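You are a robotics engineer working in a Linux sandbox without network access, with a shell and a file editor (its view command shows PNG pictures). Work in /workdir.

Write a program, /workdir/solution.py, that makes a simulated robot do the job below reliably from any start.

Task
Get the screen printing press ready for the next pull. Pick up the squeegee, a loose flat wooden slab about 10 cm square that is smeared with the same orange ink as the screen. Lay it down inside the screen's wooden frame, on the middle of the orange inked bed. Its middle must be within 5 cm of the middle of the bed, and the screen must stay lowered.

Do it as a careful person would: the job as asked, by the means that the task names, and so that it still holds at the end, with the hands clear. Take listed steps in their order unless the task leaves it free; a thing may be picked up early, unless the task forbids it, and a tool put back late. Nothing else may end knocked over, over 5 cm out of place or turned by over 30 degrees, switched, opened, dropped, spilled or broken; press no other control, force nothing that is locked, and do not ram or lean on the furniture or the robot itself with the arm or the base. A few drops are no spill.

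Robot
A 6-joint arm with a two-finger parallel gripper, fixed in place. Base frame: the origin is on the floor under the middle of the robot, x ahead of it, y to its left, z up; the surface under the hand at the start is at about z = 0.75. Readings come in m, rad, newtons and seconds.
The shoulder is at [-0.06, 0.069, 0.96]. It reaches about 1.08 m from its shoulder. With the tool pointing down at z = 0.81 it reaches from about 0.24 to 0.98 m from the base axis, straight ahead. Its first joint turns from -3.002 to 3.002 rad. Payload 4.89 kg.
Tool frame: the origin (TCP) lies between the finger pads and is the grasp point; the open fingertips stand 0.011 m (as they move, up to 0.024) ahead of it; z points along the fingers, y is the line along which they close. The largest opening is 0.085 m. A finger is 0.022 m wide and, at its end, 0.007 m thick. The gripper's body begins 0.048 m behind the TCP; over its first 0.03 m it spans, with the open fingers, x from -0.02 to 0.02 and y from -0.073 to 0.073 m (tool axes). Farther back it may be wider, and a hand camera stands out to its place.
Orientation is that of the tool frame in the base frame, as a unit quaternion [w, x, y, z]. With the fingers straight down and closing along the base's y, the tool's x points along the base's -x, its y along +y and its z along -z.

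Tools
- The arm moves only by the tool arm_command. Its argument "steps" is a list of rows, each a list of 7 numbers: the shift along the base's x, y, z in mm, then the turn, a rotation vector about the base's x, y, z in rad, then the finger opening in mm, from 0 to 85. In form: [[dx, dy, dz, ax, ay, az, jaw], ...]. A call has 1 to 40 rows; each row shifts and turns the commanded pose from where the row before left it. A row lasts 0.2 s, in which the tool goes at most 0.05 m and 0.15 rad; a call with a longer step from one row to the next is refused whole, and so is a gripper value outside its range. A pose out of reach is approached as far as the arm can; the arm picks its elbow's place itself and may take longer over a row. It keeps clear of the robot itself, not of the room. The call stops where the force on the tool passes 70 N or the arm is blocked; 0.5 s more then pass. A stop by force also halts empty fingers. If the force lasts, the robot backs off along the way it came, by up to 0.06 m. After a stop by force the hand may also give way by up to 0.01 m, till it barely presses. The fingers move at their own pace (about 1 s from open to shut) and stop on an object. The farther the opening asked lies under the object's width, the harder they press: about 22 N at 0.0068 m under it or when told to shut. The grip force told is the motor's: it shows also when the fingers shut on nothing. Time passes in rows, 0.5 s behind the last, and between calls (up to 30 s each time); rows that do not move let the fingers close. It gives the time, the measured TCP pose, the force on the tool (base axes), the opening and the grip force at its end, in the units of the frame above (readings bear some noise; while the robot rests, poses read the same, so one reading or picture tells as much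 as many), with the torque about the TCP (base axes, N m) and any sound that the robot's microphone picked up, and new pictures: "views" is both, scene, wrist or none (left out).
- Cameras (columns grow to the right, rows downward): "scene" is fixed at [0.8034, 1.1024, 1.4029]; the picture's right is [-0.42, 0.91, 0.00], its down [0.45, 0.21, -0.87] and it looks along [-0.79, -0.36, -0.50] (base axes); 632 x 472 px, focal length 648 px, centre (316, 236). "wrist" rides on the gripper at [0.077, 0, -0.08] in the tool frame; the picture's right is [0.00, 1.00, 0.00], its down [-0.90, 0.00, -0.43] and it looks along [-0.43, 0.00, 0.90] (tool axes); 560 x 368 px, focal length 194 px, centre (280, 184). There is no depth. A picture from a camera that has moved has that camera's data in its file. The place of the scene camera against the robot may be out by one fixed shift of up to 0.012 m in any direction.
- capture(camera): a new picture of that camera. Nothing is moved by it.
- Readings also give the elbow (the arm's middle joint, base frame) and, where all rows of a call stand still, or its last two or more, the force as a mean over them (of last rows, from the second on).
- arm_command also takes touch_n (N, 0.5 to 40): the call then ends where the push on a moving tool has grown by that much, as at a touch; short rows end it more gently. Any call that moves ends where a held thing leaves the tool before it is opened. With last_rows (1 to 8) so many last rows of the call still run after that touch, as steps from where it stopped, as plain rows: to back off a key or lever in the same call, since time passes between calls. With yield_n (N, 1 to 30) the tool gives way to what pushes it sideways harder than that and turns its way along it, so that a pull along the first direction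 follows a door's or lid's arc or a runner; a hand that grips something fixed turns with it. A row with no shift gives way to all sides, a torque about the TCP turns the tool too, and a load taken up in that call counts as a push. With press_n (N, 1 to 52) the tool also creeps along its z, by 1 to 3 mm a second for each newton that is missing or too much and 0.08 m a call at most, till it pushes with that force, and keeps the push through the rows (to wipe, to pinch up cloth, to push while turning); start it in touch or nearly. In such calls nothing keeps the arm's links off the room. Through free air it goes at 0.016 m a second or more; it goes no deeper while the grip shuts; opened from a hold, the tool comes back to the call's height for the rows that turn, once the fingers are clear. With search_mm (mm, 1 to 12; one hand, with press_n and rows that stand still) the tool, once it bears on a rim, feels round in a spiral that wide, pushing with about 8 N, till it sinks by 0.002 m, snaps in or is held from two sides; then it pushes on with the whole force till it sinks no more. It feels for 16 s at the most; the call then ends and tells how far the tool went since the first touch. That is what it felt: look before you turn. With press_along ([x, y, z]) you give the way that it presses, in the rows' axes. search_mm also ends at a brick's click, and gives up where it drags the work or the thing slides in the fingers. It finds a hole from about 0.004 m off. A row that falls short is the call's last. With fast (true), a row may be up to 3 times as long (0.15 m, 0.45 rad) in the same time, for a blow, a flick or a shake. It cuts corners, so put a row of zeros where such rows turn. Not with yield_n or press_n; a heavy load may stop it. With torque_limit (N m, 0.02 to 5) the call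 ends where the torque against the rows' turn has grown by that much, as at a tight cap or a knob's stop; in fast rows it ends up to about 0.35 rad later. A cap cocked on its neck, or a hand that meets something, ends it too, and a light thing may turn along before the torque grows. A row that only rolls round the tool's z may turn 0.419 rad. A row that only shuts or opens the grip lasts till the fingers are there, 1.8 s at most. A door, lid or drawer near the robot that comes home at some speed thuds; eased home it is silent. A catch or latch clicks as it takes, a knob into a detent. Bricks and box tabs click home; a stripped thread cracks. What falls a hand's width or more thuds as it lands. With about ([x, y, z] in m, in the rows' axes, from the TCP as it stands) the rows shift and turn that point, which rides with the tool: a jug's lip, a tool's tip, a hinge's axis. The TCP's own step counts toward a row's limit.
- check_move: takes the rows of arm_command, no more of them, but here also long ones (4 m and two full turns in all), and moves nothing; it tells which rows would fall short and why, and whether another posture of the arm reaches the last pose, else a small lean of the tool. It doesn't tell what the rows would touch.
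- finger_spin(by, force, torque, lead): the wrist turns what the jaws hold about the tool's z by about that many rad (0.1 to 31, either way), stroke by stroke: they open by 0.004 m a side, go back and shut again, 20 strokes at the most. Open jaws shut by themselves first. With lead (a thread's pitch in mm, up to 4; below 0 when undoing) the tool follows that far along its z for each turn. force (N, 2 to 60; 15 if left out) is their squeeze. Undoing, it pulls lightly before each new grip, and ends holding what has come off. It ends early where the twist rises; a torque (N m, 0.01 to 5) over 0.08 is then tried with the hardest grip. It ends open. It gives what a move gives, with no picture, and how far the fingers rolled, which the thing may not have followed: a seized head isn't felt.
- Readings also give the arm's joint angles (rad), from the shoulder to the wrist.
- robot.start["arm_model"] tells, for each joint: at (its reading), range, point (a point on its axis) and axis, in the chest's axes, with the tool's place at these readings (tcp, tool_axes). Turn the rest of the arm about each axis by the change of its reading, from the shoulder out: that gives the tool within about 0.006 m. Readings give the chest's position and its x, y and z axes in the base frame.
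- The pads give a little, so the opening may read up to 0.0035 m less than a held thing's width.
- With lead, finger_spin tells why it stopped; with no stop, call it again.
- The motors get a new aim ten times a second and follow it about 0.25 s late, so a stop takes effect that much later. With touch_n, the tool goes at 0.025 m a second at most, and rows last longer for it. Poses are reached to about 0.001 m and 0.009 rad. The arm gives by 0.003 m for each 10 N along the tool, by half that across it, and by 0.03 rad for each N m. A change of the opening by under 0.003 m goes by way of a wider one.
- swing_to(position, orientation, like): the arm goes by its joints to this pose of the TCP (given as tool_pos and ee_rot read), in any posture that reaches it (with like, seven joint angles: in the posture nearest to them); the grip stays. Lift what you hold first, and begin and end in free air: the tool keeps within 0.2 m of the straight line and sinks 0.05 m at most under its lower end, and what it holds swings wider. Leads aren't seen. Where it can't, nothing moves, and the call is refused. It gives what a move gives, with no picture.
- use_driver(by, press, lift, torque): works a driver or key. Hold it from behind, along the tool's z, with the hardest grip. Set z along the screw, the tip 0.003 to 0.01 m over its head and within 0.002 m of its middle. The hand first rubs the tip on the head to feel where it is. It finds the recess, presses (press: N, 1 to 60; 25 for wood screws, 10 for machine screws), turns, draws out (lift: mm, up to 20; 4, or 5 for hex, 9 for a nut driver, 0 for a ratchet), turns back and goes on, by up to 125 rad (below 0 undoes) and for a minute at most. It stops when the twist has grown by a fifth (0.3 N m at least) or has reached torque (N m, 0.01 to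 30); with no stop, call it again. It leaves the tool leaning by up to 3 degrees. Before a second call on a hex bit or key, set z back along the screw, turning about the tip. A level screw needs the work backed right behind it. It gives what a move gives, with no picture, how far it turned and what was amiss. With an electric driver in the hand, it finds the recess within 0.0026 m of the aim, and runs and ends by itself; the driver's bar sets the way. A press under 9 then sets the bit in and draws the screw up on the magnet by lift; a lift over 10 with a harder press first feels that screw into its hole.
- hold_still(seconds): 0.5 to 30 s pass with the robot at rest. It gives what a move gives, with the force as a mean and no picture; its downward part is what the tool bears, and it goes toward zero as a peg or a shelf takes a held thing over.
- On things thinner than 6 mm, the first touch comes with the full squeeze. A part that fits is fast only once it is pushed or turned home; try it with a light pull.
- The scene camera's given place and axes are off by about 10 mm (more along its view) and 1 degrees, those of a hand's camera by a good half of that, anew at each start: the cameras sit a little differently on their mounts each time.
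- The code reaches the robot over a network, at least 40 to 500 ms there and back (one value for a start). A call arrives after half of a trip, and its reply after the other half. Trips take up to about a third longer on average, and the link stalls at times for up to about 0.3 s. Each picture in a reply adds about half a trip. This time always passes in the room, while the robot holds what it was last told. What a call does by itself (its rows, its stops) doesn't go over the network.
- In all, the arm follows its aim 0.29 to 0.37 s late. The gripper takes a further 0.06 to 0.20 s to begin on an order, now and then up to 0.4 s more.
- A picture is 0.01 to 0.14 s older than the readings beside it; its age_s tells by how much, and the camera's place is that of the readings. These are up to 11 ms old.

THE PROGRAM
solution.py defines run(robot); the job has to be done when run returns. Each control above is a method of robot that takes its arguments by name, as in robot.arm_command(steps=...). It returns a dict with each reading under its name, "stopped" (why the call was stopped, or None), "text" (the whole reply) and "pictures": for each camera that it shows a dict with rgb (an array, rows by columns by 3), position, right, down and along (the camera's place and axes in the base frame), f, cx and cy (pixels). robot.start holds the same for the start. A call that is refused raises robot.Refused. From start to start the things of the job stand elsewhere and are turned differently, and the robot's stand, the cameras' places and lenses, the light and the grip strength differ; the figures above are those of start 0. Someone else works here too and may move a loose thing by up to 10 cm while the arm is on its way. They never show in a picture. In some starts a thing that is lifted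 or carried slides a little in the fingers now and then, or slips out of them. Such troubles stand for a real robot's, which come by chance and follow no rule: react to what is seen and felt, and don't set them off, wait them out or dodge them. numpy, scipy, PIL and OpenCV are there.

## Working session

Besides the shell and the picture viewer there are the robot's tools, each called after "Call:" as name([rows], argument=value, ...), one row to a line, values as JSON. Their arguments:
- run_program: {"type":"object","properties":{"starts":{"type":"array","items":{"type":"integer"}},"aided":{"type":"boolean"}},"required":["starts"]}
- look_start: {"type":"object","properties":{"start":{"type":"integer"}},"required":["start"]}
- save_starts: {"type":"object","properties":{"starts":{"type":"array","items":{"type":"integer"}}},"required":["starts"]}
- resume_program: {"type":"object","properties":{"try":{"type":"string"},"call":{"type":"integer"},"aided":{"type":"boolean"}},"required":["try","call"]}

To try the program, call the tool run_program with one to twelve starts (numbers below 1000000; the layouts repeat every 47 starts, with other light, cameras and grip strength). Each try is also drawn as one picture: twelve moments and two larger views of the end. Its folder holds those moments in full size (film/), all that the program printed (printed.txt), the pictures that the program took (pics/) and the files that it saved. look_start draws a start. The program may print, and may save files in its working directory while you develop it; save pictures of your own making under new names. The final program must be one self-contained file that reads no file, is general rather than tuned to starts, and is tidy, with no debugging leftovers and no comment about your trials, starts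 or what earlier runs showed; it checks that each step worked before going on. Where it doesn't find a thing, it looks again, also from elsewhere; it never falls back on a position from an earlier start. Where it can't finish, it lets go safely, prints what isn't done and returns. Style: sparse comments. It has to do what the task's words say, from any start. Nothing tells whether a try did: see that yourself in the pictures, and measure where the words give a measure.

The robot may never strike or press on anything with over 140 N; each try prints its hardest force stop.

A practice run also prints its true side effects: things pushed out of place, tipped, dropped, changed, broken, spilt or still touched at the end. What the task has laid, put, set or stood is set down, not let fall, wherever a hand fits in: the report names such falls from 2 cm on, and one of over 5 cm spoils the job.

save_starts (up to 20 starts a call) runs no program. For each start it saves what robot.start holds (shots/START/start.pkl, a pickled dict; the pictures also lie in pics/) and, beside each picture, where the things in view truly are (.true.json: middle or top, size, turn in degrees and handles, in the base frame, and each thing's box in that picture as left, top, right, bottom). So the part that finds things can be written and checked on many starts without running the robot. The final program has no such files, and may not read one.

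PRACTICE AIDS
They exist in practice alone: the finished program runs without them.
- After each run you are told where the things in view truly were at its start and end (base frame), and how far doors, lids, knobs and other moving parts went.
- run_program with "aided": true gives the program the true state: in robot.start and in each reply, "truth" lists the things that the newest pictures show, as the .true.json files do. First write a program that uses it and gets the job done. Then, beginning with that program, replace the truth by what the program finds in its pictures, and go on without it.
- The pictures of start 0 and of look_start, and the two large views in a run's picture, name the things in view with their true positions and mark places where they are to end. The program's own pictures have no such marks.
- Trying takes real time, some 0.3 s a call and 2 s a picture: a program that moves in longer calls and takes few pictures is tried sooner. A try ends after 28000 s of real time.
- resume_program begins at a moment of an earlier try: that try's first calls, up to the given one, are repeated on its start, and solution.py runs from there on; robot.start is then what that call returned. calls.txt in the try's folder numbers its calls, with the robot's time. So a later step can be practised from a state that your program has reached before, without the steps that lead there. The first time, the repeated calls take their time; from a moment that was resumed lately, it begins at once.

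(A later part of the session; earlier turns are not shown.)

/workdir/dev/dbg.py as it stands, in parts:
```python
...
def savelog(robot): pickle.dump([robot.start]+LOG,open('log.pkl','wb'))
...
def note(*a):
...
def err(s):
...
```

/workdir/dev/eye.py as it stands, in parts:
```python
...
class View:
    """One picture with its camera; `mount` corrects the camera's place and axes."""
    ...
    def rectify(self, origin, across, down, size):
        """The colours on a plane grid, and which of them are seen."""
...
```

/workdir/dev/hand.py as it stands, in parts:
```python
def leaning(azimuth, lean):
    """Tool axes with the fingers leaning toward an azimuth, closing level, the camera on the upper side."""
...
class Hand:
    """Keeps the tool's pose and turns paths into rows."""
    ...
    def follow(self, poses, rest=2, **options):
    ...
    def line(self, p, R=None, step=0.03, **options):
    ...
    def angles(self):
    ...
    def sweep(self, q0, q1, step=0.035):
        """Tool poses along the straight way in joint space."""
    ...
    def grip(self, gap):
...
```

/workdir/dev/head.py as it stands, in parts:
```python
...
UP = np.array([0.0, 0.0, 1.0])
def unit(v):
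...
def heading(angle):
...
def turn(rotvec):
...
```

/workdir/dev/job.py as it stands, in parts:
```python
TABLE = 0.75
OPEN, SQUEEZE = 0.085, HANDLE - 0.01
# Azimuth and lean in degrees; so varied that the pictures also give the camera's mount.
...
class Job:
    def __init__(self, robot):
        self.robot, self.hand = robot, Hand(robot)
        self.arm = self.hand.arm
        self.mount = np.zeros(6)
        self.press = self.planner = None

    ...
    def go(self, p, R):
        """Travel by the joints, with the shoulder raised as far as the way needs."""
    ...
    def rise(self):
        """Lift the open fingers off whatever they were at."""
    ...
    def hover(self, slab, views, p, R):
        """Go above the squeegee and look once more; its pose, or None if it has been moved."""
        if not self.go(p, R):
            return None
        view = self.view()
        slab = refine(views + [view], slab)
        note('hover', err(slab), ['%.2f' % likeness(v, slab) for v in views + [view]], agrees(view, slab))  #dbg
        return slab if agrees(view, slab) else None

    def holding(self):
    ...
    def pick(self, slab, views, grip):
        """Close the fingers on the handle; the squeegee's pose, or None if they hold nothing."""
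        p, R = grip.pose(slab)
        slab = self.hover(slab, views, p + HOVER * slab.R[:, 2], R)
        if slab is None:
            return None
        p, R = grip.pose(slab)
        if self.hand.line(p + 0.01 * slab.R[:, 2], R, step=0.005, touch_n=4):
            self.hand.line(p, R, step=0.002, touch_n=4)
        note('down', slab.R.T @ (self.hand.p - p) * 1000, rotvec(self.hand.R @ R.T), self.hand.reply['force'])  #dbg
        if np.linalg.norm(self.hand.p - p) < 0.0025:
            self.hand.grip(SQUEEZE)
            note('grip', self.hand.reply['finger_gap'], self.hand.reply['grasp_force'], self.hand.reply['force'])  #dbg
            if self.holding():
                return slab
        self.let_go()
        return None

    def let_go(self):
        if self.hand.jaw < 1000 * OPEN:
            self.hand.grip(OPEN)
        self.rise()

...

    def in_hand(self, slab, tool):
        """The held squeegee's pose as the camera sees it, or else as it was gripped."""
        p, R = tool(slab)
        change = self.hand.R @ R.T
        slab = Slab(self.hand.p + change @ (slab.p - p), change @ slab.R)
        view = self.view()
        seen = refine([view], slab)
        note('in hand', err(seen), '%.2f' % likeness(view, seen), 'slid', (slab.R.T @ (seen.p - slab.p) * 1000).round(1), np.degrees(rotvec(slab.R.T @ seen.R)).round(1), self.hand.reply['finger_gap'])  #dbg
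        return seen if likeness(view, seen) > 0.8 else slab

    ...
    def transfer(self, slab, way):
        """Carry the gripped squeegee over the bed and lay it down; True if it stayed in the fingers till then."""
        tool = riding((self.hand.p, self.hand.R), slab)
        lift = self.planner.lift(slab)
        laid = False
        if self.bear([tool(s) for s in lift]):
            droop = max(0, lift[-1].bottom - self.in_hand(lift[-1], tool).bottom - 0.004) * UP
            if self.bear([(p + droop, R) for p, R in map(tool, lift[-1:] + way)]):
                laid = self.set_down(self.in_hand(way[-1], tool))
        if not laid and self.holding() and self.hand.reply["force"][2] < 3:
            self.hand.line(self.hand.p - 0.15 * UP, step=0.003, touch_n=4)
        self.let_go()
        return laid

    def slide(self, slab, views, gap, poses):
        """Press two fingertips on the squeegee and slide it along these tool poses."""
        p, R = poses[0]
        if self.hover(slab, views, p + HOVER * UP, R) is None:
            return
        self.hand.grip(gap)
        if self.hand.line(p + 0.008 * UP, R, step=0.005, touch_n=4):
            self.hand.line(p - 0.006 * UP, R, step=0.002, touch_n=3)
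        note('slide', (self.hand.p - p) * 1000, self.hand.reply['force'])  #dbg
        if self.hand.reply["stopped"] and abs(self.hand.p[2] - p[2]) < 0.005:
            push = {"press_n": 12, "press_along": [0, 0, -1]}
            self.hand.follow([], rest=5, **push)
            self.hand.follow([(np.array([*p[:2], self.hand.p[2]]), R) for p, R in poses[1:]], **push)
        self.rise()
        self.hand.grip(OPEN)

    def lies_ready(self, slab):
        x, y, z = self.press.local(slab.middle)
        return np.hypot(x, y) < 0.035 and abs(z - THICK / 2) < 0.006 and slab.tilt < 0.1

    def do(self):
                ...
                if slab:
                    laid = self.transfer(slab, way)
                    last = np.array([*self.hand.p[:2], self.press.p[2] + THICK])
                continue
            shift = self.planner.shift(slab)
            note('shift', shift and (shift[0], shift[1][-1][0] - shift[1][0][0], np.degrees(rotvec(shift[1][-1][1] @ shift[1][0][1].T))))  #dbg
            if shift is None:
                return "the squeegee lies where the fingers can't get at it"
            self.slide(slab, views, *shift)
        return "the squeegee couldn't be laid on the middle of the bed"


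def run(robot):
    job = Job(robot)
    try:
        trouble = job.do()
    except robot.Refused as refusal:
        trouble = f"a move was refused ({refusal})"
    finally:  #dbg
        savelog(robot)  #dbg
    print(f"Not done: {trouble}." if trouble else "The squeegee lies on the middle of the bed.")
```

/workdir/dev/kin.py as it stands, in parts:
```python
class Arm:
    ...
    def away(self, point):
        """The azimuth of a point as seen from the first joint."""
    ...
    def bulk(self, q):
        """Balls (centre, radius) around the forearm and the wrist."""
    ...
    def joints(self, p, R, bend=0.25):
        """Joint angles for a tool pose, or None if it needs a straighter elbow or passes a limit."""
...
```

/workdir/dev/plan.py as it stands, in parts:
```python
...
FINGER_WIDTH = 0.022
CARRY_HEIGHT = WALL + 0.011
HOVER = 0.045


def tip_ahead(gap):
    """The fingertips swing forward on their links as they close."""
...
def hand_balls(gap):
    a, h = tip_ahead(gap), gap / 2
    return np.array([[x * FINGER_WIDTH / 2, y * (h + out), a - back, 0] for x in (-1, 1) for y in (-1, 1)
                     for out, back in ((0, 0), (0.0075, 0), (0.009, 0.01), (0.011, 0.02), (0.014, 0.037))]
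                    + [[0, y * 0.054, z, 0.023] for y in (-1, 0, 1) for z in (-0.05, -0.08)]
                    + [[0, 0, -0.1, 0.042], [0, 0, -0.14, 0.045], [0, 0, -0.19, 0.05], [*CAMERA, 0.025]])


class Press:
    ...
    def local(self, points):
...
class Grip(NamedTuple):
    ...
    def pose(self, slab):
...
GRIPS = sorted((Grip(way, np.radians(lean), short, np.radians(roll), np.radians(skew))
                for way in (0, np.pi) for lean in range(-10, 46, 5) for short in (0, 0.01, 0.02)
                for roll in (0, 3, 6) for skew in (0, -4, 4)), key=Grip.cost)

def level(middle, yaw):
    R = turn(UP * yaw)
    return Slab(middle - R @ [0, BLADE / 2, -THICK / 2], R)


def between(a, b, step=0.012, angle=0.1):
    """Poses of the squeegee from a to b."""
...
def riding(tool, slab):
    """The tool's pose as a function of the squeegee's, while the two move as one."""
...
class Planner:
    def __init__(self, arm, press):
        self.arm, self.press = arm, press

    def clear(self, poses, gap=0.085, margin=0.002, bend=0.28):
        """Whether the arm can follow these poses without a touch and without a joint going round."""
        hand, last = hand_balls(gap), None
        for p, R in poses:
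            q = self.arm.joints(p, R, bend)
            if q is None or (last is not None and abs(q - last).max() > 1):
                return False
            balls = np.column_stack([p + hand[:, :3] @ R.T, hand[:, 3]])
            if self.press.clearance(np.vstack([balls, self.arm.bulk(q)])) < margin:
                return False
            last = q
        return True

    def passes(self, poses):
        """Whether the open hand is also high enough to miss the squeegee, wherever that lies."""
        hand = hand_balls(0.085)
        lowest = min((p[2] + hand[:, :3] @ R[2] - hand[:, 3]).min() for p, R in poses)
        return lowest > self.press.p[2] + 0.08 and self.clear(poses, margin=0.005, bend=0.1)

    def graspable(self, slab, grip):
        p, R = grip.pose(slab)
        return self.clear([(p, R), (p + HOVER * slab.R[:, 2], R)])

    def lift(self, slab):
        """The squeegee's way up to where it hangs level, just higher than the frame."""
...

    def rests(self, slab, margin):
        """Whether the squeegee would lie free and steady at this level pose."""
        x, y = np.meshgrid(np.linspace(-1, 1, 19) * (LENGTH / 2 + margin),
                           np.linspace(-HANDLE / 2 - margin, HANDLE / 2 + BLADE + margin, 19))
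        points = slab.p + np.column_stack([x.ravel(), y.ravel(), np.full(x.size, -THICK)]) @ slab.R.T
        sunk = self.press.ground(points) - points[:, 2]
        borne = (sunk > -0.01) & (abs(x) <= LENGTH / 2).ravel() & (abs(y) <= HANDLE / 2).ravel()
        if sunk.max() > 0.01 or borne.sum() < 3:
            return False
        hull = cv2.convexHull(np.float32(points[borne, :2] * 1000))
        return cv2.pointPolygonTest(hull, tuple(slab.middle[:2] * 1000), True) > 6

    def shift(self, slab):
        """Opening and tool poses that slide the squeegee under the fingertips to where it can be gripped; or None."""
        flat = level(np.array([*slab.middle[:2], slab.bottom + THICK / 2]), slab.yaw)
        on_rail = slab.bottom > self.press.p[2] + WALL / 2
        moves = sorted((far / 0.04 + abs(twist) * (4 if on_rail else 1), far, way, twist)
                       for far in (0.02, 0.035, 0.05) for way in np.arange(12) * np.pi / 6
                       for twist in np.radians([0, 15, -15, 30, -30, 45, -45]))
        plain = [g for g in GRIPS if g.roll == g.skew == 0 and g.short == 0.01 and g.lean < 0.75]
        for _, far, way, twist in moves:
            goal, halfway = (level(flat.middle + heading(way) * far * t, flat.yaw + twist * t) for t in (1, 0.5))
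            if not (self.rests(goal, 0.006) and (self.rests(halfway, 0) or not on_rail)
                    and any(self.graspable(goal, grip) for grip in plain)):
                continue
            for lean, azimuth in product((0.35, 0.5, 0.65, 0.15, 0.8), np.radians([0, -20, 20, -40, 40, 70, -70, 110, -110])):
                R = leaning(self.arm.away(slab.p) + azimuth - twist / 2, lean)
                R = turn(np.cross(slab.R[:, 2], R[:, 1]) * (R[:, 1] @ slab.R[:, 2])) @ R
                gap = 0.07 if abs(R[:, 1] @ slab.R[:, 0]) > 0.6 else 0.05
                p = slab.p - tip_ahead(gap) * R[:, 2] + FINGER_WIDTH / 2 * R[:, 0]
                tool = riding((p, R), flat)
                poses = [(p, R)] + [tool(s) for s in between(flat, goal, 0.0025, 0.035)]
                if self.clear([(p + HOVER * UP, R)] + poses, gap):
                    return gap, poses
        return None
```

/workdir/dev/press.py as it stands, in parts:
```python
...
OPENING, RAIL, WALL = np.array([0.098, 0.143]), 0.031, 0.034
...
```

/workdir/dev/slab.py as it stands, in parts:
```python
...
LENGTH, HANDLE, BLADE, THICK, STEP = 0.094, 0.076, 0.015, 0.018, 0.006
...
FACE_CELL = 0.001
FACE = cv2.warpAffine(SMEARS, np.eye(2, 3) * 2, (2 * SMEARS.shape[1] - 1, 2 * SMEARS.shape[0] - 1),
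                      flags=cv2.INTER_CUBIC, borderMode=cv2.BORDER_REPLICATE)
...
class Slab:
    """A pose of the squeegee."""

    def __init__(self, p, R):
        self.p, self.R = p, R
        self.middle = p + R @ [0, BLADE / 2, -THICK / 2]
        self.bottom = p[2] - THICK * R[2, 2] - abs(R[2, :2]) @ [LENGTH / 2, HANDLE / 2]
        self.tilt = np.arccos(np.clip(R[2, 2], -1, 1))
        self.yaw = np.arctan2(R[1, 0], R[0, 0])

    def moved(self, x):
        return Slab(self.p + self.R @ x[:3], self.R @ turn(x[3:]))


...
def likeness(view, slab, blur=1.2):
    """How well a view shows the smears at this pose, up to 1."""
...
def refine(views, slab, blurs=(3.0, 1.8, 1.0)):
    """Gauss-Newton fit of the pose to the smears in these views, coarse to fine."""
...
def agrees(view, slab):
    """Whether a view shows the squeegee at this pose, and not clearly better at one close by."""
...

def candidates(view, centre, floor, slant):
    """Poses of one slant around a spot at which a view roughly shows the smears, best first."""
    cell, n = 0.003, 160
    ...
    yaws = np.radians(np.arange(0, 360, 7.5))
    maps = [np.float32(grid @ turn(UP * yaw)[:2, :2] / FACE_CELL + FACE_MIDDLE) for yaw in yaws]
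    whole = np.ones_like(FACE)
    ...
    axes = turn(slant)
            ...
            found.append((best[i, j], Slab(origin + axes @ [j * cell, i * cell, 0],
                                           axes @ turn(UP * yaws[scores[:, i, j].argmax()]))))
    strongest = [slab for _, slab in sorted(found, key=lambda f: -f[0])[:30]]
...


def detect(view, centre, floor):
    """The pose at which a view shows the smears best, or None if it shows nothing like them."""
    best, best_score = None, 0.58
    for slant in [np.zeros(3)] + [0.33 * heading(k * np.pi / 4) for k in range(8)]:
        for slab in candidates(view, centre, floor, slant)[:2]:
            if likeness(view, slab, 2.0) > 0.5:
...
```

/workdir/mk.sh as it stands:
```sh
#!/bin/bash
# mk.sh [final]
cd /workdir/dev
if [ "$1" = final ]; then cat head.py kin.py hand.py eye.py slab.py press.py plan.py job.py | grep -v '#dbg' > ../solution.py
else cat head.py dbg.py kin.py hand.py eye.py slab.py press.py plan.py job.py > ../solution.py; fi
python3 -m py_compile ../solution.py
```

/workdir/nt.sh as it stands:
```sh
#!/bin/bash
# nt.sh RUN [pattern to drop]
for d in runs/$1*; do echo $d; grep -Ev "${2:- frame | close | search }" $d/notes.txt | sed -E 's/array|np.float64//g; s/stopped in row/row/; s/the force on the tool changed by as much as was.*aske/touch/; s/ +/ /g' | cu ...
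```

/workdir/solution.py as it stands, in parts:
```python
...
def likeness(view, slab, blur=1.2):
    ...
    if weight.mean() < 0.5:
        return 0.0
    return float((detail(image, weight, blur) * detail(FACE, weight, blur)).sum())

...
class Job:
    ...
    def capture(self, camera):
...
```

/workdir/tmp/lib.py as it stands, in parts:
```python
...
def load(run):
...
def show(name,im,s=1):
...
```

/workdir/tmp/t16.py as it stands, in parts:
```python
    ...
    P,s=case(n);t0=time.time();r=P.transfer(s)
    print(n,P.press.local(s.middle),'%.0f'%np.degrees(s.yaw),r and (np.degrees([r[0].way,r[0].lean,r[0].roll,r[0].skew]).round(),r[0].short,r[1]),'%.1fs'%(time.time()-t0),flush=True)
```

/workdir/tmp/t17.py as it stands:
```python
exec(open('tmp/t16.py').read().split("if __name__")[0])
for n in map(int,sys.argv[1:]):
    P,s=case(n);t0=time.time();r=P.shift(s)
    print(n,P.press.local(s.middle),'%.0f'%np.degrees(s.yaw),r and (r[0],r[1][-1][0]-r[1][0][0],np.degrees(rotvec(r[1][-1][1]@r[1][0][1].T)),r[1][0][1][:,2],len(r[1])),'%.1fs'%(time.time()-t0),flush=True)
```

View /workdir/tmp/a.png

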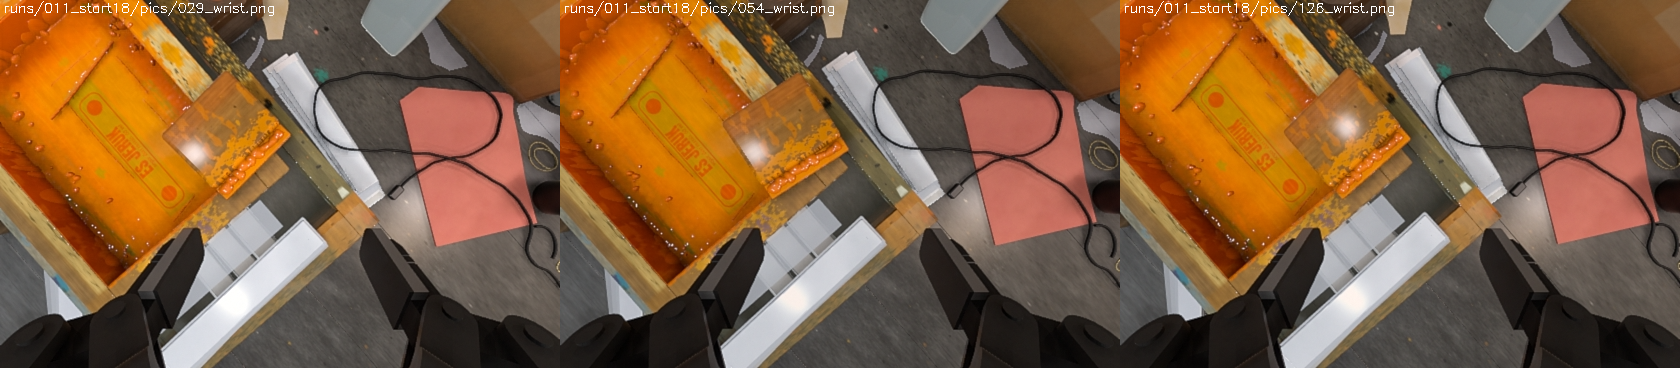

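```bash
cd /workdir; python3 - <<'E'
s=open('dev/plan.py').read()
i=s.index('    def shift(self')
s=s[:i]+'''    def within_grasp(self, slab):
        return any(self.graspable(slab, grip) for grip in PLAIN_GRIPS)

    def drag(self, slab):
        """A way to slide the squeegee over the wet bed, under two fingertips, to where it can be gripped; or None."""
        flat = level(np.array([*slab.middle[:2], self.press.p[2] + THICK / 2]), slab.yaw)
        moves = sorted((far / 0.04 + abs(twist), far, way, twist) for far in (0.025, 0.04, 0.055)
                       for way in np.arange(12) * np.pi / 6 for twist in np.radians([0, 20, -20, 40, -40]))
        for _, far, way, twist in moves:
            move = lambda share: level(flat.middle + heading(way) * far * share, flat.yaw + twist * share)
            if not (self.rests(move(1), 0.006) and self.within_grasp(move(0.7))):
                continue
            for lean, azimuth in product(np.radians([20, 30, 40, 10]), np.radians([0, -20, 20, -40, 40])):
                R = leaning(self.arm.away(slab.p) + azimuth - twist / 2, lean)
                R = turn(np.cross(slab.R[:, 2], R[:, 1]) * (R[:, 1] @ slab.R[:, 2])) @ R
                gap = 0.07 if abs(R[:, 1] @ slab.R[:, 0]) > 0.6 else 0.05
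                start = touching(slab.p, R, gap)
                poses = [start, *map(riding(start, flat), between(flat, move(1), 0.0025, 0.035))]
                if self.clear([above(slab, R)] + poses, gap):
                    return Shift(gap, poses, pressed=True)
        return None

    def poke(self, slab):
        """A push on one end of the handle that turns the squeegee toward where it can be gripped; or None."""
        ex, ey, ez = slab.R.T
        radial = heading(self.arm.away(slab.p))
        options = []
        for end, corner, far in product((-1, 1), (-1, 1), (0.012, 0.02, 0.028)):
            push, arm = -end * ex, corner * 0.026
            share = far / (arm ** 2 + FRICTION_RADIUS ** 2)
            goal = slab.moved(np.array([-end * share * FRICTION_RADIUS ** 2, 0, 0, 0, 0, end * share * arm]))
            if slab.tilt > 0.1 or self.rests(goal, 0):
                merit = 2 - far if self.within_grasp(goal) else abs(goal.R[:, 0] @ radial)
                options.append((merit, far, push, slab.p + end * LENGTH / 2 * ex + arm * ey))
        for _, far, push, spot in sorted(options, key=lambda option: -option[0]):
            for lean, azimuth in product(np.radians([30, 20, 40, 10]), np.radians([0, 20, -20, 180, 160, 200])):
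                R = leaning(slab.yaw + np.pi / 2 + azimuth, lean)
                out = unit(R[:, 2] * [1, 1, 0])
                standoff = 0.014 + 0.012 * abs(out @ push)
                p, _ = touching(spot - standoff * push - 0.004 * out - 0.012 * ez, R, 0)
                poses = [(p + push * t, R) for t in np.arange(0, far + 0.007, 0.003)]
                if out @ push > -0.1 and self.clear([above(slab, R)] + poses, 0):
                    return Shift(0, poses, pressed=False)
        return None

    def shift(self, slab):
        x, y, _ = self.press.local(slab.middle)
        on_bed = abs(x) < OPENING[0] and abs(y) < OPENING[1] and slab.bottom < self.press.p[2] + 0.01
        return (on_bed and self.drag(slab)) or self.poke(slab)
'''
s=s.replace("tuple(slab.middle[:2] * 1000), True) > 6","tuple(slab.p[:2] * 1000), True) > 5")
s=s.replace('''

def level(''','''PLAIN_GRIPS = [grip for grip in GRIPS if grip.roll == grip.skew == 0 and grip.short == 0.01]


class Shift(NamedTuple):
    """A move of the fingertips that shifts the squeegee: from on top if pressed, else from its side."""
    gap: float
    poses: list
    pressed: bool


def touching(point, R, gap):
    """The pose of the leaning tool with its fingertips' lower edge at a point."""
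    return point - tip_ahead(gap) * R[:, 2] + FINGER_WIDTH / 2 * R[:, 0], R


def above(slab, R):
    return touching(slab.p + HOVER * UP, R, OPEN)


def level(''')
s=s.replace("HOVER = 0.045\n","HOVER = 0.045\nOPEN = 0.085\nFRICTION_RADIUS = 0.032\n").replace("gap=0.085","gap=OPEN").replace("hand_balls(0.085)","hand_balls(OPEN)")
s=s.replace('''[[x * FINGER_WIDTH / 2, y * (h + out), a - back, 0] for x in (-1, 1) for y in (-1, 1)
                     for out, back in ((0, 0), (0.0075, 0), (0.009, 0.01), (0.011, 0.02), (0.014, 0.037))]''',
'''[[x * FINGER_WIDTH / 2, y * (h + 0.0075 + 0.18 * back), a - back, 0]
                     for x in (-1, 1) for y in (-1, 1) for back in np.arange(0, 0.045, 0.004)]''')
s=s.replace("        self.arm, self.press = arm, press\n","        self.arm, self.press = arm, press\n        self.leeway = 0.003\n")
s=s.replace("return self.clear([(p, R), (p + HOVER * slab.R[:, 2], R)])","return self.clear([(p + t * slab.R[:, 2], R) for t in (0, 0.01, HOVER)], margin=self.leeway)")
open('dev/plan.py','w').write(s)

s=open('dev/job.py').read()
s=s.replace("OPEN, SQUEEZE = 0.085, HANDLE - 0.01","SQUEEZE = HANDLE - 0.01")
i=s.index('    def slide(');j=s.index('    def lies_ready')
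s=s[:i]+'''    def nudge(self, slab, views, shift):
        """Shift the squeegee with the fingertips, without lifting it."""
        p, R = shift.poses[0]
        if self.hover(slab, views, *above(slab, R)) is None:
            return
        self.hand.grip(shift.gap)
        self.hand.line(np.array([*p[:2], self.hand.p[2]]), R, rest=0)
        if shift.pressed:
            if self.hand.line(p + 0.008 * UP, R, step=0.005, touch_n=4):
                self.hand.line(p - 0.006 * UP, R, step=0.002, touch_n=3)
            if self.hand.reply["stopped"] and abs(self.hand.p[2] - p[2]) < 0.005:
                push = {"press_n": 12, "press_along": [0, 0, -1]}
                self.hand.follow([], rest=5, **push)
                self.hand.follow([(np.array([*p[:2], self.hand.p[2]]), R) for p, R in shift.poses[1:]], **push)
        elif self.hand.line(p, R, step=0.004, touch_n=4):
            self.hand.follow(shift.poses[1:], touch_n=8)
            self.hand.line((self.hand.p + p) / 2, step=0.005)
        self.rise()
        self.hand.grip(OPEN)

'''+s[j:]
s=s.replace("self.slide(slab, views, *shift)","self.nudge(slab, views, shift)")
s=s.replace('''            if self.holding():
                return slab
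        self.let_go()''','''            if self.holding():
                return slab
        else:
            self.planner.leeway = min(self.planner.leeway + 0.002, 0.008)
        self.let_go()''')
open('dev/job.py','w').write(s)
E
./mk.sh; python3 tmp/t17.py 4 16 18 20; sed -i 's/r\[0\].short,r\[1\])/r[0].short,P.press.local(r[1][-1].middle)[1].round(2))/' tmp/t16.py; python3 tmp/t16.py 8 9 12 14 19 20 23 28
```

```text
4 [ 0.039 -0.077  0.009] -21 (0, array([ 0.0224, -0.0086,  0.    ]), array([0., 0., 0.]), array([ 0.328 ,  0.3774, -0.866 ]), 9) 1.0s
16 [-0.013 -0.085  0.023] -21 (0.07, array([0.0122, 0.0219, 0.    ]), array([  0.,  -0., -20.]), array([-0.3108,  0.4074, -0.8587]), 12) 0.1s
18 [ 0.103 -0.11   0.043] -176 (0, array([-0.0239, -0.0017,  0.    ]), array([0., 0., 0.]), array([-0.0349,  0.4988, -0.866 ]), 9) 0.1s
20 [ 0.041 -0.097  0.009] -179 (0.07, array([-0.0166,  0.0208,  0.    ]), array([ 0.,  0., 20.]), array([-0.0138,  0.3417, -0.9397]), 12) 0.1s
8 [-0.012 -0.081  0.009] -65 (array([180.,  40.,   0.,   0.]), 0.01, np.float64(0.0)) 0.6s
9 [ 0.036 -0.156  0.043] -159 (array([180.,  45.,   0.,   0.]), 0.02, np.float64(-0.01)) 2.9s
12 [ 0.022 -0.09   0.026] 122 (array([ 0., 40.,  0.,  0.]), 0, np.float64(0.0)) 0.2s
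14 [ 0.23  -0.183 -0.062] 174 (array([180.,  25.,   0.,   0.]), 0, np.float64(-0.02)) 4.0s
19 [ 0.031 -0.082  0.009] -67 (array([180.,  45.,   0.,   0.]), 0, np.float64(0.0)) 0.5s
20 [ 0.041 -0.097  0.009] -179 None 0.4s
23 [ 0.02  -0.09   0.026] 37 (array([ 0., 45.,  6.,  4.]), 0.02, np.float64(0.0)) 0.4s
28 [ 0.009 -0.078  0.009] 56 (array([ 0., 45.,  0.,  0.]), 0, np.float64(-0.02)) 2.6s
```

Call:
resume_program(try="011_start18", call=1, aided=true)

```text
start 18: the program crashed; ended at 9 s after 0 calls; force stops 0; side effects: none; picture: runs/012_start18/film.png
truly, at the start (base frame, m): squeegee middle [0.246, 0.946, 0.877], turned -176.0 degrees; inked screen bed top [0.143, 1.056, 0.834], turned 0.0 degrees; cloth scrap middle [-0.308, 0.526, 0.751]; flowered cloth middle [-0.212, 0.643, 0.753]; foam offcut middle [-0.144, 0.635, 0.752]
truly, at the end (base frame, m): squeegee middle [0.246, 0.946, 0.877], turned -176.0 degrees; inked screen bed top [0.143, 1.056, 0.834], turned 0.0 degrees; plastic sleeve middle [0.124, 0.798, 0.84]; plastic sleeve middle [0.124, 0.799, 0.84]; sleeve block middle [0.125, 0.8, 0.837], turned 2.0 degrees; sleeve block middle [0.124, 0.799, 0.832], turned 2.0 degrees; plastic sleeve middle [0.097, 0.853, 0.83]; sleeve block middle [0.076, 0.868, 0.753], turned 88.0 degrees; sleeve block middle [0.122, 0.867, 0.753], turned 91.0 degrees; sleeve block middle [0.168, 0.868, 0.753], turned 90.0 degrees; printing screen middle [0.145, 1.06, 0.85], turned to -0.0 degrees (shut 0.0, open 68.0); foam offcut middle [-0.144, 0.635, 0.752]; plastic sleeve middle [-0.163, 0.907, 0.761]; sleeve block middle [-0.161, 0.909, 0.759], turned 51.0 degrees; plastic sleeve middle [-0.166, 0.91, 0.761]; sleeve block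 middle [-0.163, 0.908, 0.755], turned 52.0 degrees
truly, parts that move: printing screen turns from 0 (shut) to 68 (open) degrees: -0 at the start, -0 to -0 on the way, -0 at the end
Traceback (most recent call last):
  File "solution.py", line 990, in run
    trouble = job.do()
  File "solution.py", line 958, in do
    if not self.find_press():
           ~~~~~~~~~~~~~~~^^
  File "solution.py", line 796, in find_press
    for picture in self.overviews():
                   ~~~~~~~~~~~~~~^^
  File "solution.py", line 787, in overviews
    yield self.robot.start["pictures"]["scene"]
          ~~~~~~~~~~~~~~~~~~~~~~~~~~~~^^^^^^^^^
KeyError: 'scene'
```

```bash
cd /workdir; python3 - <<'E'
s=open('dev/plan.py').read()
s=s.replace('''    def rests(self, slab, margin):
        """Whether the squeegee would lie free and steady at this level pose."""''','''    def footing(self, slab, margin=0.0):
        """How far within its support the squeegee's weight would act at this level pose; 0 if it doesn't fit there."""''')
s=s.replace('''            return False
        hull =''','''            return 0.0
        hull =''').replace("tuple(slab.p[:2] * 1000), True) > 5","tuple(slab.p[:2] * 1000), True) / 1000")
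s=s.replace("if not (self.rests(move(1), 0.006) and self.within_grasp(move(0.7))):","if self.footing(move(1), 0.006) < 0.01 or not self.within_grasp(move(0.7)):")
s=s.replace("np.radians([0, 20, -20, 40, -40]))\n        for _, far","np.radians([0, 20, -20, 32, -32, 44, -44]))\n        for _, far")
s=s.replace("product(np.radians([20, 30, 40, 10]), np.radians([0, -20, 20, -40, 40]))","product(np.radians([20, 30, 38, 45, 10]), np.radians([0, -10, 10, -20, 20, -35, 35]))")
s=s.replace('''            goal = slab.moved(np.array([-end * share * FRICTION_RADIUS ** 2, 0, 0, 0, 0, end * share * arm]))
            if slab.tilt > 0.1 or self.rests(goal, 0):
                merit = 2 - far if self.within_grasp(goal) else abs(goal.R[:, 0] @ radial)
                options.append((merit, far, push, slab.p + end * LENGTH / 2 * ex + arm * ey))
''','''            move = end * share * np.array([-FRICTION_RADIUS ** 2, 0, 0, 0, 0, arm])
            goal = slab.moved(move)
            footing = min(self.footing(slab.moved(move / 2)), self.footing(goal), 0.01)
            if footing > 0.004 or slab.tilt > 0.1:
                merit = (1 - far if self.within_grasp(goal) else abs(goal.R[:, 0] @ radial)) + 50 * footing
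                options.append((merit, far, push, slab.p + end * LENGTH / 2 * ex + arm * ey))
''')
open('dev/plan.py','w').write(s)
E
./mk.sh; wc -l dev/*.py solution.py | tr '\n' ';'; python3 tmp/t17.py 4 16 18 20 23
```

```text
    37 dev/base.py;    16 dev/dbg.py;    17 dev/e1.py;    28 dev/e2.py;    26 dev/e3.py;    77 dev/eye.py;    59 dev/hand.py;    33 dev/head.py;   282 dev/job.py;    62 dev/kin.py;   254 dev/plan.py;    50 dev/press.py;   164 dev/slab.py;   997 solution.py;  2102 total;4 [ 0.039 -0.077  0.009] -21 (0.07, array([-0.0243,  0.0151,  0.    ]), array([  0.,  -0., -32.]), array([-0.2201,  0.4489, -0.866 ]), 17) 0.3s
16 [-0.013 -0.085  0.023] -21 (0.07, array([0.0122, 0.0219, 0.    ]), array([  0.,  -0., -20.]), array([-0.3108,  0.4074, -0.8587]), 12) 0.2s
18 [ 0.103 -0.11   0.043] -176 (0, array([-0.0239, -0.0017,  0.    ]), array([0., 0., 0.]), array([-0.0349,  0.4988, -0.866 ]), 9) 0.1s
20 [ 0.041 -0.097  0.009] -179 (0.07, array([-0.0167,  0.0211,  0.    ]), array([-0.,  0., 20.]), array([ 0.0457,  0.3389, -0.9397]), 12) 0.1s
23 [ 0.02  -0.09   0.026] 37 (0.07, array([0.   , 0.025, 0.   ]), array([ 0.,  0., -0.]), array([ 0.042 ,  0.4984, -0.8659]), 12) 0.1s
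```

Call:
run_program(starts=[18,23,14], aided=true)

```text
start 18: the program ran to its end; ended at 190 s after 63 calls; force stops 0; side effects: none; picture: runs/013_start18/film.png
truly, at the start (base frame, m): squeegee middle [0.246, 0.946, 0.877], turned -176.0 degrees; inked screen bed top [0.143, 1.056, 0.834], turned 0.0 degrees; cloth scrap middle [-0.308, 0.526, 0.751]; flowered cloth middle [-0.212, 0.643, 0.753]; foam offcut middle [-0.144, 0.635, 0.752]
truly, at the end (base frame, m): squeegee middle [0.144, 1.053, 0.843], turned -119.0 degrees; inked screen bed top [0.143, 1.056, 0.834], turned 0.0 degrees; printing screen middle [0.145, 1.06, 0.85], turned to -0.0 degrees (shut 0.0, open 68.0); plastic sleeve middle [0.097, 0.853, 0.83]; plastic sleeve middle [0.124, 0.799, 0.84]; sleeve block middle [0.125, 0.8, 0.837], turned 2.0 degrees; plastic sleeve middle [0.124, 0.798, 0.84]; sleeve block middle [0.124, 0.799, 0.832], turned 2.0 degrees; sleeve block middle [0.168, 0.868, 0.753], turned 90.0 degrees; sleeve block middle [0.122, 0.867, 0.753], turned 91.0 degrees; knotted cover bag middle [0.378, 1.148, 0.897]; sleeve block middle [0.076, 0.868, 0.753], turned 88.0 degrees; ink cup middle [0.373, 1.144, 0.854], turned 0.0 degrees; plastic sleeve middle [0.363, 0.888, 0.759]; plastic sleeve middle [0.369, 0.895, 0.759]; sleeve block middle [0.37, 0.906, 0.754], turned -96.0 degrees
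truly, parts that move: printing screen turns from 0 (shut) to 68 (open) degrees: -0 at the start, -0 to -0 on the way, -0 at the end
The squeegee lies on the middle of the bed.

start 23: the program ran to its end; ended at 149 s after 44 calls; force stops 0; side effects: none; picture: runs/013_start23/film.png
truly, at the start (base frame, m): squeegee middle [0.113, 0.966, 0.86], turned 38.0 degrees; inked screen bed top [0.093, 1.056, 0.834], turned 0.0 degrees; cloth scrap middle [-0.358, 0.526, 0.751]; flowered cloth middle [-0.262, 0.643, 0.753]; foam offcut middle [-0.194, 0.635, 0.752]
truly, at the end (base frame, m): squeegee middle [0.095, 1.054, 0.843], turned 63.0 degrees; inked screen bed top [0.093, 1.056, 0.834], turned 0.0 degrees; printing screen middle [0.095, 1.06, 0.85], turned to -0.0 degrees (shut 0.0, open 68.0); plastic sleeve middle [0.047, 0.853, 0.83]; plastic sleeve middle [0.074, 0.799, 0.84]; sleeve block middle [0.075, 0.8, 0.837], turned 2.0 degrees; plastic sleeve middle [0.074, 0.798, 0.84]; sleeve block middle [0.118, 0.868, 0.753], turned 90.0 degrees; sleeve block middle [0.074, 0.799, 0.832], turned 2.0 degrees; knotted cover bag middle [0.328, 1.148, 0.897]; sleeve block middle [0.072, 0.867, 0.753], turned 91.0 degrees; plastic sleeve middle [0.313, 0.888, 0.759]; plastic sleeve middle [0.319, 0.895, 0.759]; ink cup middle [0.323, 1.144, 0.854], turned 0.0 degrees; sleeve block middle [0.32, 0.906, 0.754], turned -96.0 degrees; sleeve block middle [0.325, 0.897, 0.757], turned -97.0 degrees
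truly, parts that move: printing screen turns from 0 (shut) to 68 (open) degrees: -0 at the start, -0 to -0 on the way, -0 at the end
The squeegee lies on the middle of the bed.

start 14: the program ran to its end; ended at 150 s after 44 calls; force stops 0; side effects: none; picture: runs/013_start14/film.png
truly, at the start (base frame, m): squeegee middle [0.373, 0.823, 0.772], turned 174.0 degrees; inked screen bed top [0.143, 1.006, 0.834], turned 0.0 degrees; jar lid middle [0.576, 0.514, 0.813], turned 0.0 degrees; bottle cap middle [0.703, 0.504, 0.89], turned -72.0 degrees; rubber band middle [0.531, 0.409, 0.751], turned 0.0 degrees; cord offcut middle [0.532, 0.461, 0.752]; pigment jar middle [0.576, 0.514, 0.784], turned 0.0 degrees; rubber band middle [0.6, 0.439, 0.755], turned 0.0 degrees; rubber band middle [0.605, 0.43, 0.754], turned 0.0 degrees; rubber band middle [0.601, 0.432, 0.752], turned 0.0 degrees; rubber band middle [0.599, 0.438, 0.751], turned 0.0 degrees; bottle cap middle [0.641, 0.506, 0.785], turned 0.0 degrees; masking tape wad middle [0.665, 0.382, 0.758], turned -25.0 degrees; ink bottle middle [0.703, 0.504, 0.822], turned -72.0 degrees; small bottle middle [0.641, 0.506, 0.77], turned 0.0 degrees; cardboard disc middle [0.635, 0.472, 0.751], turned 0.0 degrees
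truly, at the end (base frame, m): squeegee middle [0.142, 0.986, 0.843], turned -115.0 degrees; inked screen bed top [0.143, 1.006, 0.834], turned 0.0 degrees; printing screen middle [0.145, 1.01, 0.85], turned to -0.0 degrees (shut 0.0, open 68.0); plastic sleeve middle [0.097, 0.803, 0.83]; plastic sleeve middle [0.124, 0.749, 0.84]; sleeve block middle [0.125, 0.75, 0.837], turned 2.0 degrees; plastic sleeve middle [0.124, 0.748, 0.84]; sleeve block middle [0.124, 0.749, 0.832], turned 2.0 degrees; sleeve block middle [0.168, 0.818, 0.753], turned 90.0 degrees; sleeve block middle [0.122, 0.817, 0.753], turned 91.0 degrees; sleeve block middle [0.076, 0.818, 0.753], turned 88.0 degrees; sleeve block middle [0.37, 0.856, 0.754], turned -96.0 degrees; plastic sleeve middle [0.374, 0.84, 0.759]; knotted cover bag middle [0.378, 1.098, 0.897]; plastic sleeve middle [0.38, 0.847, 0.759]; sleeve block middle [0.378, 0.847, 0.757], turned -97.0 degrees
truly, parts that move: printing screen turns from 0 (shut) to 68 (open) degrees: -0 at the start, -0 to -0 on the way, -0 at the end
The squeegee lies on the middle of the bed.
```

```bash
cd /workdir; ./nt.sh 013 ' frame | close | search | hover | touch|changed by' | head -70
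```

```text
runs/013_start14
 22 79.2 located at [0.373 0.823 0.772] yaw 173 tilt 3.1 err [ 0.3 -0.5 -0.1] -1 (tilt 1)
 22 79.2 plan (([180., 25., 0., 0.]), 0, ([-0. , -0.02 , 0.054]))
 26 94.0 down [-0.1725 -0.3972 0.2306] [ 0.0049 -0.002 -0.0005] [-0.2, 0.5, 0.4]
 27 95.7 grip 0.076 22.5 [0.7, 0.3, 0.9]
 29 99.3 in hand at [0.386 0.823 0.889] yaw 174 tilt 3.5 err [0.6 0.3 0.7] -0 (tilt 2) 0.93 slid [ 0.1 -0.2 1.4] [-3.6 1.4 -0.1] 0.076
 31 105.0 in hand at [0.142 0.986 0.888] yaw -115 tilt 3.4 err [0.3 0.6 1.3] 0 (tilt 3) 0.92 slid [-0.1 0.2 1.3] [-3. 0.4 -0. ] 0.076
 33 110.6 set down 0.0 [0.294 0.2893 1.298 ] [-0.1, -1.0, 0.5] 0.076
 44 149.8 located at [0.142 0.986 0.844] yaw -115 tilt 0.7 err [0.2 0.1 1.1] 0 (tilt 0)
runs/013_start18
 22 66.5 located at [0.246 0.946 0.877] yaw -176 tilt 0.3 err [ 0.4 -0.2 -0.3] 0 (tilt 0)
 22 66.5 plan None
 22 66.5 shift (0, ([-0.0239, -0.0018, -0. ]), ([0., 0., 0.]))
 41 129.3 located at [0.229 0.941 0.877] yaw -168 tilt 0.3 err [-0.1 0.6 -0.1] 0 (tilt 0)
 41 129.3 plan (([180., 45., 0., 4.]), 0.02, ([0. , 0. , 0.054]))
 45 139.6 down [ 0.316 1.2043 -0.2635] [-0.0009 0.0051 0.0005] [0.6, 0.4, 0.6]
 46 141.2 grip 0.0765 23.2 [-0.7, -1.3, 3.1]
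 48 142.9 in hand at [0.23 0.94 0.887] yaw -167 tilt 2.7 err [-0.1 1. -0.6] 0 (tilt 0) 0.91 slid [-0.7 1. -0.3] [-2.3 0.8 0.8] 0.0765
 50 146.8 in hand at [0.146 1.053 0.886] yaw -119 tilt 2.1 err [ 0.6 0.2 -1.9] -0 (tilt 1) 0.90 slid [-0.8 1.4 -1.9] [2. 0.6 0.4] 0.0765
 52 152.0 set down 0.0 [-1.154 0.3972 -0.9744] [-0.8, 1.1, 0.4] 0.0765
 63 190.0 located at [0.144 1.053 0.843] yaw -119 tilt 0.3 err [0.3 0. 0.1] 0 (tilt 0)
runs/013_start23
 22 76.6 located at [0.114 0.966 0.859] yaw 38 tilt 18.2 err [ 0.8 0.5 -1.1] -0 (tilt 18)
 22 76.6 plan (([ 0., 45., 6., 4.]), 0.02, ([0. , 0. , 0.054]))
 26 89.1 down [-0.9104 -0.1192 0.5961] [ 0.0058 0.0012 -0.0007] [0.0, 0.4, -0.4]
 27 91.2 grip 0.0766 34.4 [-0.6, -0.6, 0.5]
 29 94.0 in hand at [0.118 0.966 0.887] yaw 39 tilt 1.5 err [ 0.5 0.1 -0.8] 0 (tilt 1) 0.89 slid [ 1.5 -1.5 -0.8] [-1.1 -0.8 1.3] 0.0766
 31 98.0 in hand at [0.095 1.055 0.886] yaw 63 tilt 2.8 err [ 0.6 -0.2 -0.8] -0 (tilt 1) 0.86 slid [ 1.5 -1.7 -0.3] [-2.1 -1.6 1. ] 0.0766
 33 104.7 set down 0.0 [1.077 0.3269 0.4715] [-0.5, -0.4, 1.5] 0.0766
 44 147.7 located at [0.096 1.054 0.843] yaw 63 tilt 0.4 err [ 0.6 0.5 -0.2] -0 (tilt 0)
```

```bash
cd /workdir; cp solution.py tmp/sol_v2.py
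cat > dev/e4.py <<'E'
def run(robot):
    h=Hand(robot);h.jaw=66.
    st=robot.capture(camera='scene');cam=np.array(st['pictures']['scene']['position']);al=np.array(st['pictures']['scene']['along'])
    t=[x for x in st['truth'] if x['name']=='squeegee'][0]
    s=level(np.array(t['centre']),np.radians(t['yaw']));tool=riding((h.p,h.R),s)
    h.line(h.p+[0,-0.1,0.2])
    best=None
    for d in (0.55,0.65,0.75):
      for dy in (0,-0.1,-0.2):
        c=cam+al*d+[0,dy,0.1];n=-unit(cam-c)
        for a in np.arange(0,6.28,0.2):
            x=unit(np.cross(UP,n));R=np.column_stack([x,np.cross(n,x),n])@turn(UP*a)
            p,Rt=tool(Slab(c,R));q=h.arm.joints(p,Rt,0.3)
            if q is not None and min(h.arm.bulk(q)[:,2].min(),(p-0.24*Rt[:,2])[2])>0.97:
                k=abs(q-h.angles()).sum()+5*d+5*abs(dy)
                if best is None or k<best[0]:best=(k,q,c,R)
    print(best[1:3]);h.follow(h.sweep(h.angles(),best[1]))
    o=robot.capture(camera='scene');pickle.dump((o,best),open('under.pkl','wb'));print(h.reply['finger_gap'])
E
cd dev; cat head.py dbg.py kin.py hand.py eye.py slab.py press.py plan.py e4.py > ../solution.py; cd ..; sed -n 26,30p runs/010_start7/calls.txt | cut -c1-100
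```

```text
26 76.2 s arm_command
27 77.8 s arm_command
28 77.9 s capture
29 82.1 s arm_command
30 82.2 s capture
```

Call:
resume_program(try="010_start7", call=27, aided=true)

```text
start 7: the program ran to its end; ended at 85 s after 4 calls; force stops 0; side effects: squeegee is still touched; picture: runs/014_start7/film.png
truly, at the start (base frame, m): squeegee middle [0.256, 0.846, 0.877], turned 31.0 degrees; inked screen bed top [0.143, 1.006, 0.834], turned 0.0 degrees; plastic sleeve middle [0.124, 0.748, 0.84]; plastic sleeve middle [0.124, 0.749, 0.84]; sleeve block middle [0.125, 0.75, 0.837], turned 2.0 degrees; sleeve block middle [0.124, 0.749, 0.832], turned 2.0 degrees
truly, at the end (base frame, m): squeegee middle [0.364, 0.707, 1.283], turned -57.0 degrees; inked screen bed top [0.143, 1.006, 0.834], turned 0.0 degrees
truly, parts that move: printing screen turns from 0 (shut) to 68 (open) degrees: -0 at the start, -0 to -0 on the way, -0 at the end
(array([ 1.1791,  0.9507,  1.0227,  4.4372,  2.2163, -2.4952]), array([0.3646, 0.6991, 1.272 ]))
0.0759
```

```bash
cd /workdir; ./mk.sh; cat > tmp/t18.py <<'E'
exec(open('tmp/lib.py').read())
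o,best=pickle.load(open('runs/014_start7/under.pkl','rb'));v=View(o['pictures']['scene'])
c,R=best[2],best[3]
s=Slab(c-THICK*R[:,2],R);ex,ey,ez=R.T
col,_=v.rectify(s.p-0.09*(ex+ey),ex*0.0005,ey*0.0005,(360,360))
F=cv2.resize(FACE/9,None,fx=2,fy=2);F=np.pad(F,((110,360-110-F.shape[0]),(95,360-95-F.shape[1])))
show('a',np.hstack([cv2.resize(v.colour,(482,360)),col,np.dstack([col[...,0]-col[...,2]]*3),np.dstack([F]*3)]))
E
python3 tmp/t18.py
```

```text
(no output)
```

View /workdir/tmp/a.png

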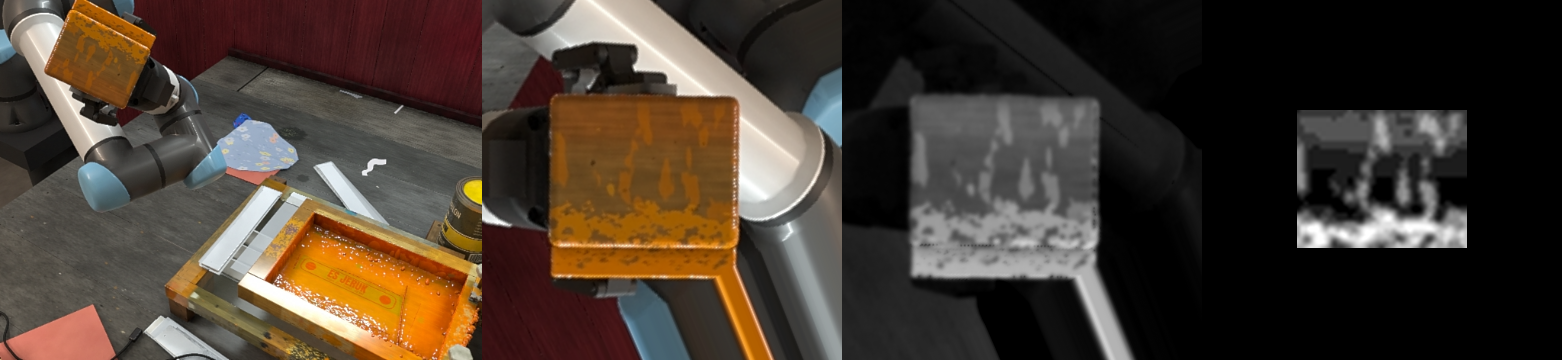

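```bash
cd /workdir
python3 - <<'E'
s=open('dev/slab.py').read()
s=s.replace('''    """A pose of the squeegee."""

    def __init__(self, p, R):
        self.p, self.R = p, R
''','''    """A pose of the squeegee; `side` is -1 if it lies turned over and shows the smears mirrored."""

    def __init__(self, p, R, side=1):
        self.p, self.R, self.side = p, R, side
''')
s=s.replace("return Slab(self.p + self.R @ x[:3], self.R @ turn(x[3:]))","return Slab(self.p + self.R @ x[:3], self.R @ turn(x[3:]), self.side)")
s=s.replace("    ex, ey, ez = slab.R.T\n    corner","    ex, ey, ez = (slab.R * [slab.side, 1, 1]).T\n    corner")
s=s.replace("def candidates(view, centre, floor, slant):","def candidates(view, centre, floor, side, slant):")
s=s.replace("grid @ turn(UP * yaw)[:2, :2] / FACE_CELL","grid @ turn(UP * yaw)[:2, :2] * [side, 1] / FACE_CELL")
s=s.replace("axes @ turn(UP * yaws[scores[:, i, j].argmax()]))))","axes @ turn(UP * yaws[scores[:, i, j].argmax()]), side)))")
s=s.replace('''    for slant in [np.zeros(3)] + [0.33 * heading(k * np.pi / 4) for k in range(8)]:
        for slab in candidates(view, centre, floor, slant)[:2]:''','''    slants = [np.zeros(3)] + [0.33 * heading(k * np.pi / 4) for k in range(8)]
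    for side, slant in product((1, -1), slants):
        for slab in candidates(view, centre, floor, side, slant)[:2]:''')
open('dev/slab.py','w').write(s)

s=open('dev/plan.py').read()
s=s.replace("FRICTION_RADIUS = 0.032","FRICTION_RADIUS = 0.04")
s=s.replace('''            move = end * share * np.array([-FRICTION_RADIUS ** 2, 0, 0, 0, 0, arm])
            goal = slab.moved(move)
            footing = min(self.footing(slab.moved(move / 2)), self.footing(goal), 0.01)
''','''            goal = slab.moved(end * share * np.array([-FRICTION_RADIUS ** 2, 0, 0, 0, 0, arm]))
            footing = min(self.footing(goal), self.footing(Slab(slab.p + 0.9 * far * push, slab.R)), 0.01)
''')
open('dev/plan.py','w').write(s)

s=open('dev/job.py').read()
s=s.replace('''        """Go above the squeegee and look once more; its pose, or None if it has been moved."""
        if not self.go(p, R):
            return None
        view = self.view()
        slab = refine(views + [view], slab)
        note('hover', err(slab), ['%.2f' % likeness(v, slab) for v in views + [view]], agrees(view, slab))  #dbg
        return slab if agrees(view, slab) else None
''','''        """Go above the squeegee and look once more; its pose, or None if it may have been moved."""
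        if not self.go(p, R):
            return None
        view = self.view()
        fit = refine(views + [view], slab)
        note('hover', err(fit), ['%.2f' % likeness(v, fit) for v in views + [view]], agrees(view, fit))  #dbg
        if agrees(view, fit):
            return fit
        # Found again at the very place doubted before: then glare or shade spoils this picture.
        unmoved = self.doubted is not None and np.linalg.norm(slab.p - self.doubted) < 0.003
        self.doubted = slab.p
        return slab if unmoved else None
''')
s=s.replace("self.press = self.planner = None","self.press = self.planner = self.doubted = None")
s=s.replace('''    def in_hand(self, slab, tool):
        """The held squeegee's pose as the camera sees it, or else as it was gripped."""
        p, R = tool(slab)
        change = self.hand.R @ R.T
        slab = Slab(self.hand.p + change @ (slab.p - p), change @ slab.R)
''','''    def in_hand(self, slab, tool):
        """Where the squeegee that was gripped at `slab` is now, by the camera or else by the tool's pose."""
        p, R = tool(slab)
        change = self.hand.R @ R.T
        slab = Slab(self.hand.p + change @ (slab.p - p), change @ slab.R, slab.side)
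''')
s=s.replace("self.in_hand(lift[-1], tool)","self.in_hand(slab, tool)").replace("self.in_hand(way[-1], tool)","self.in_hand(slab, tool)")
s=s.replace('''        if not laid and self.holding() and self.hand.reply["force"][2] < 3:
            self.hand.line(self.hand.p - 0.15 * UP, step=0.003, touch_n=4)
        self.let_go()
        return laid
''','''        if not laid:
            self.unload()
        self.let_go()
        return laid
''')
s=s.replace('''    def let_go(self):''','''    def unload(self):
        """Lower what the fingers still hold until something bears it."""
        if self.hand.jaw == 1000 * SQUEEZE and self.holding() and self.hand.reply["force"][2] < 3:
            self.hand.line(self.hand.p - 0.15 * UP, step=0.003, touch_n=4)

    def let_go(self):''')
s=s.replace('''    def lies_ready(''','''    def withdraw(self):
        if self.hand.jaw < 1000 * OPEN:
            self.unload()
            self.let_go()
        q = self.hand.angles()
        self.hand.follow(self.hand.sweep(q, q - [0, 0.12, 0, 0, 0, 0]))

    def lies_ready(''')
s=s.replace('''        savelog(robot)  #dbg
''','''        savelog(robot)  #dbg
    job.withdraw()
''')
open('dev/job.py','w').write(s)
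E
./mk.sh; python3 tmp/t17.py 18
cat > tmp/t19.py <<'E'
exec(open('tmp/lib.py').read())
# mirrored picture = flipped slab
L,V,T=load('010_start7');v=V[7]
for flip in (0,1):
    if flip: v.colour=v.colour[:,::-1].copy()
    t0=time.time();s=detect(v,np.array([.25,.85,.87]),.75);print(s.side,likeness(v,s),s.p,np.degrees(s.tilt),time.time()-t0)
    o=max((likeness(v,refine([v],c)) for c in candidates(v,np.array([.25,.85,.87]),.75,-s.side,np.zeros(3))[:3]));print('wrong side',o)
E
python3 tmp/t19.py
```

```text
18 [ 0.103 -0.11   0.043] -176 (0, array([-0.0239, -0.0017,  0.    ]), array([0., 0., 0.]), array([-0.0349,  0.4988, -0.866 ]), 9) 0.2s
1 0.9782112836837769 [0.2585 0.8357 0.8835] 1.292684730021195 0.9882605075836182
wrong side 0.46634534001350403
-1 0.9782052040100098 [0.1415 0.8424 0.883 ] 1.1290684307237133 9.670176029205322
wrong side 0.46614980697631836
```

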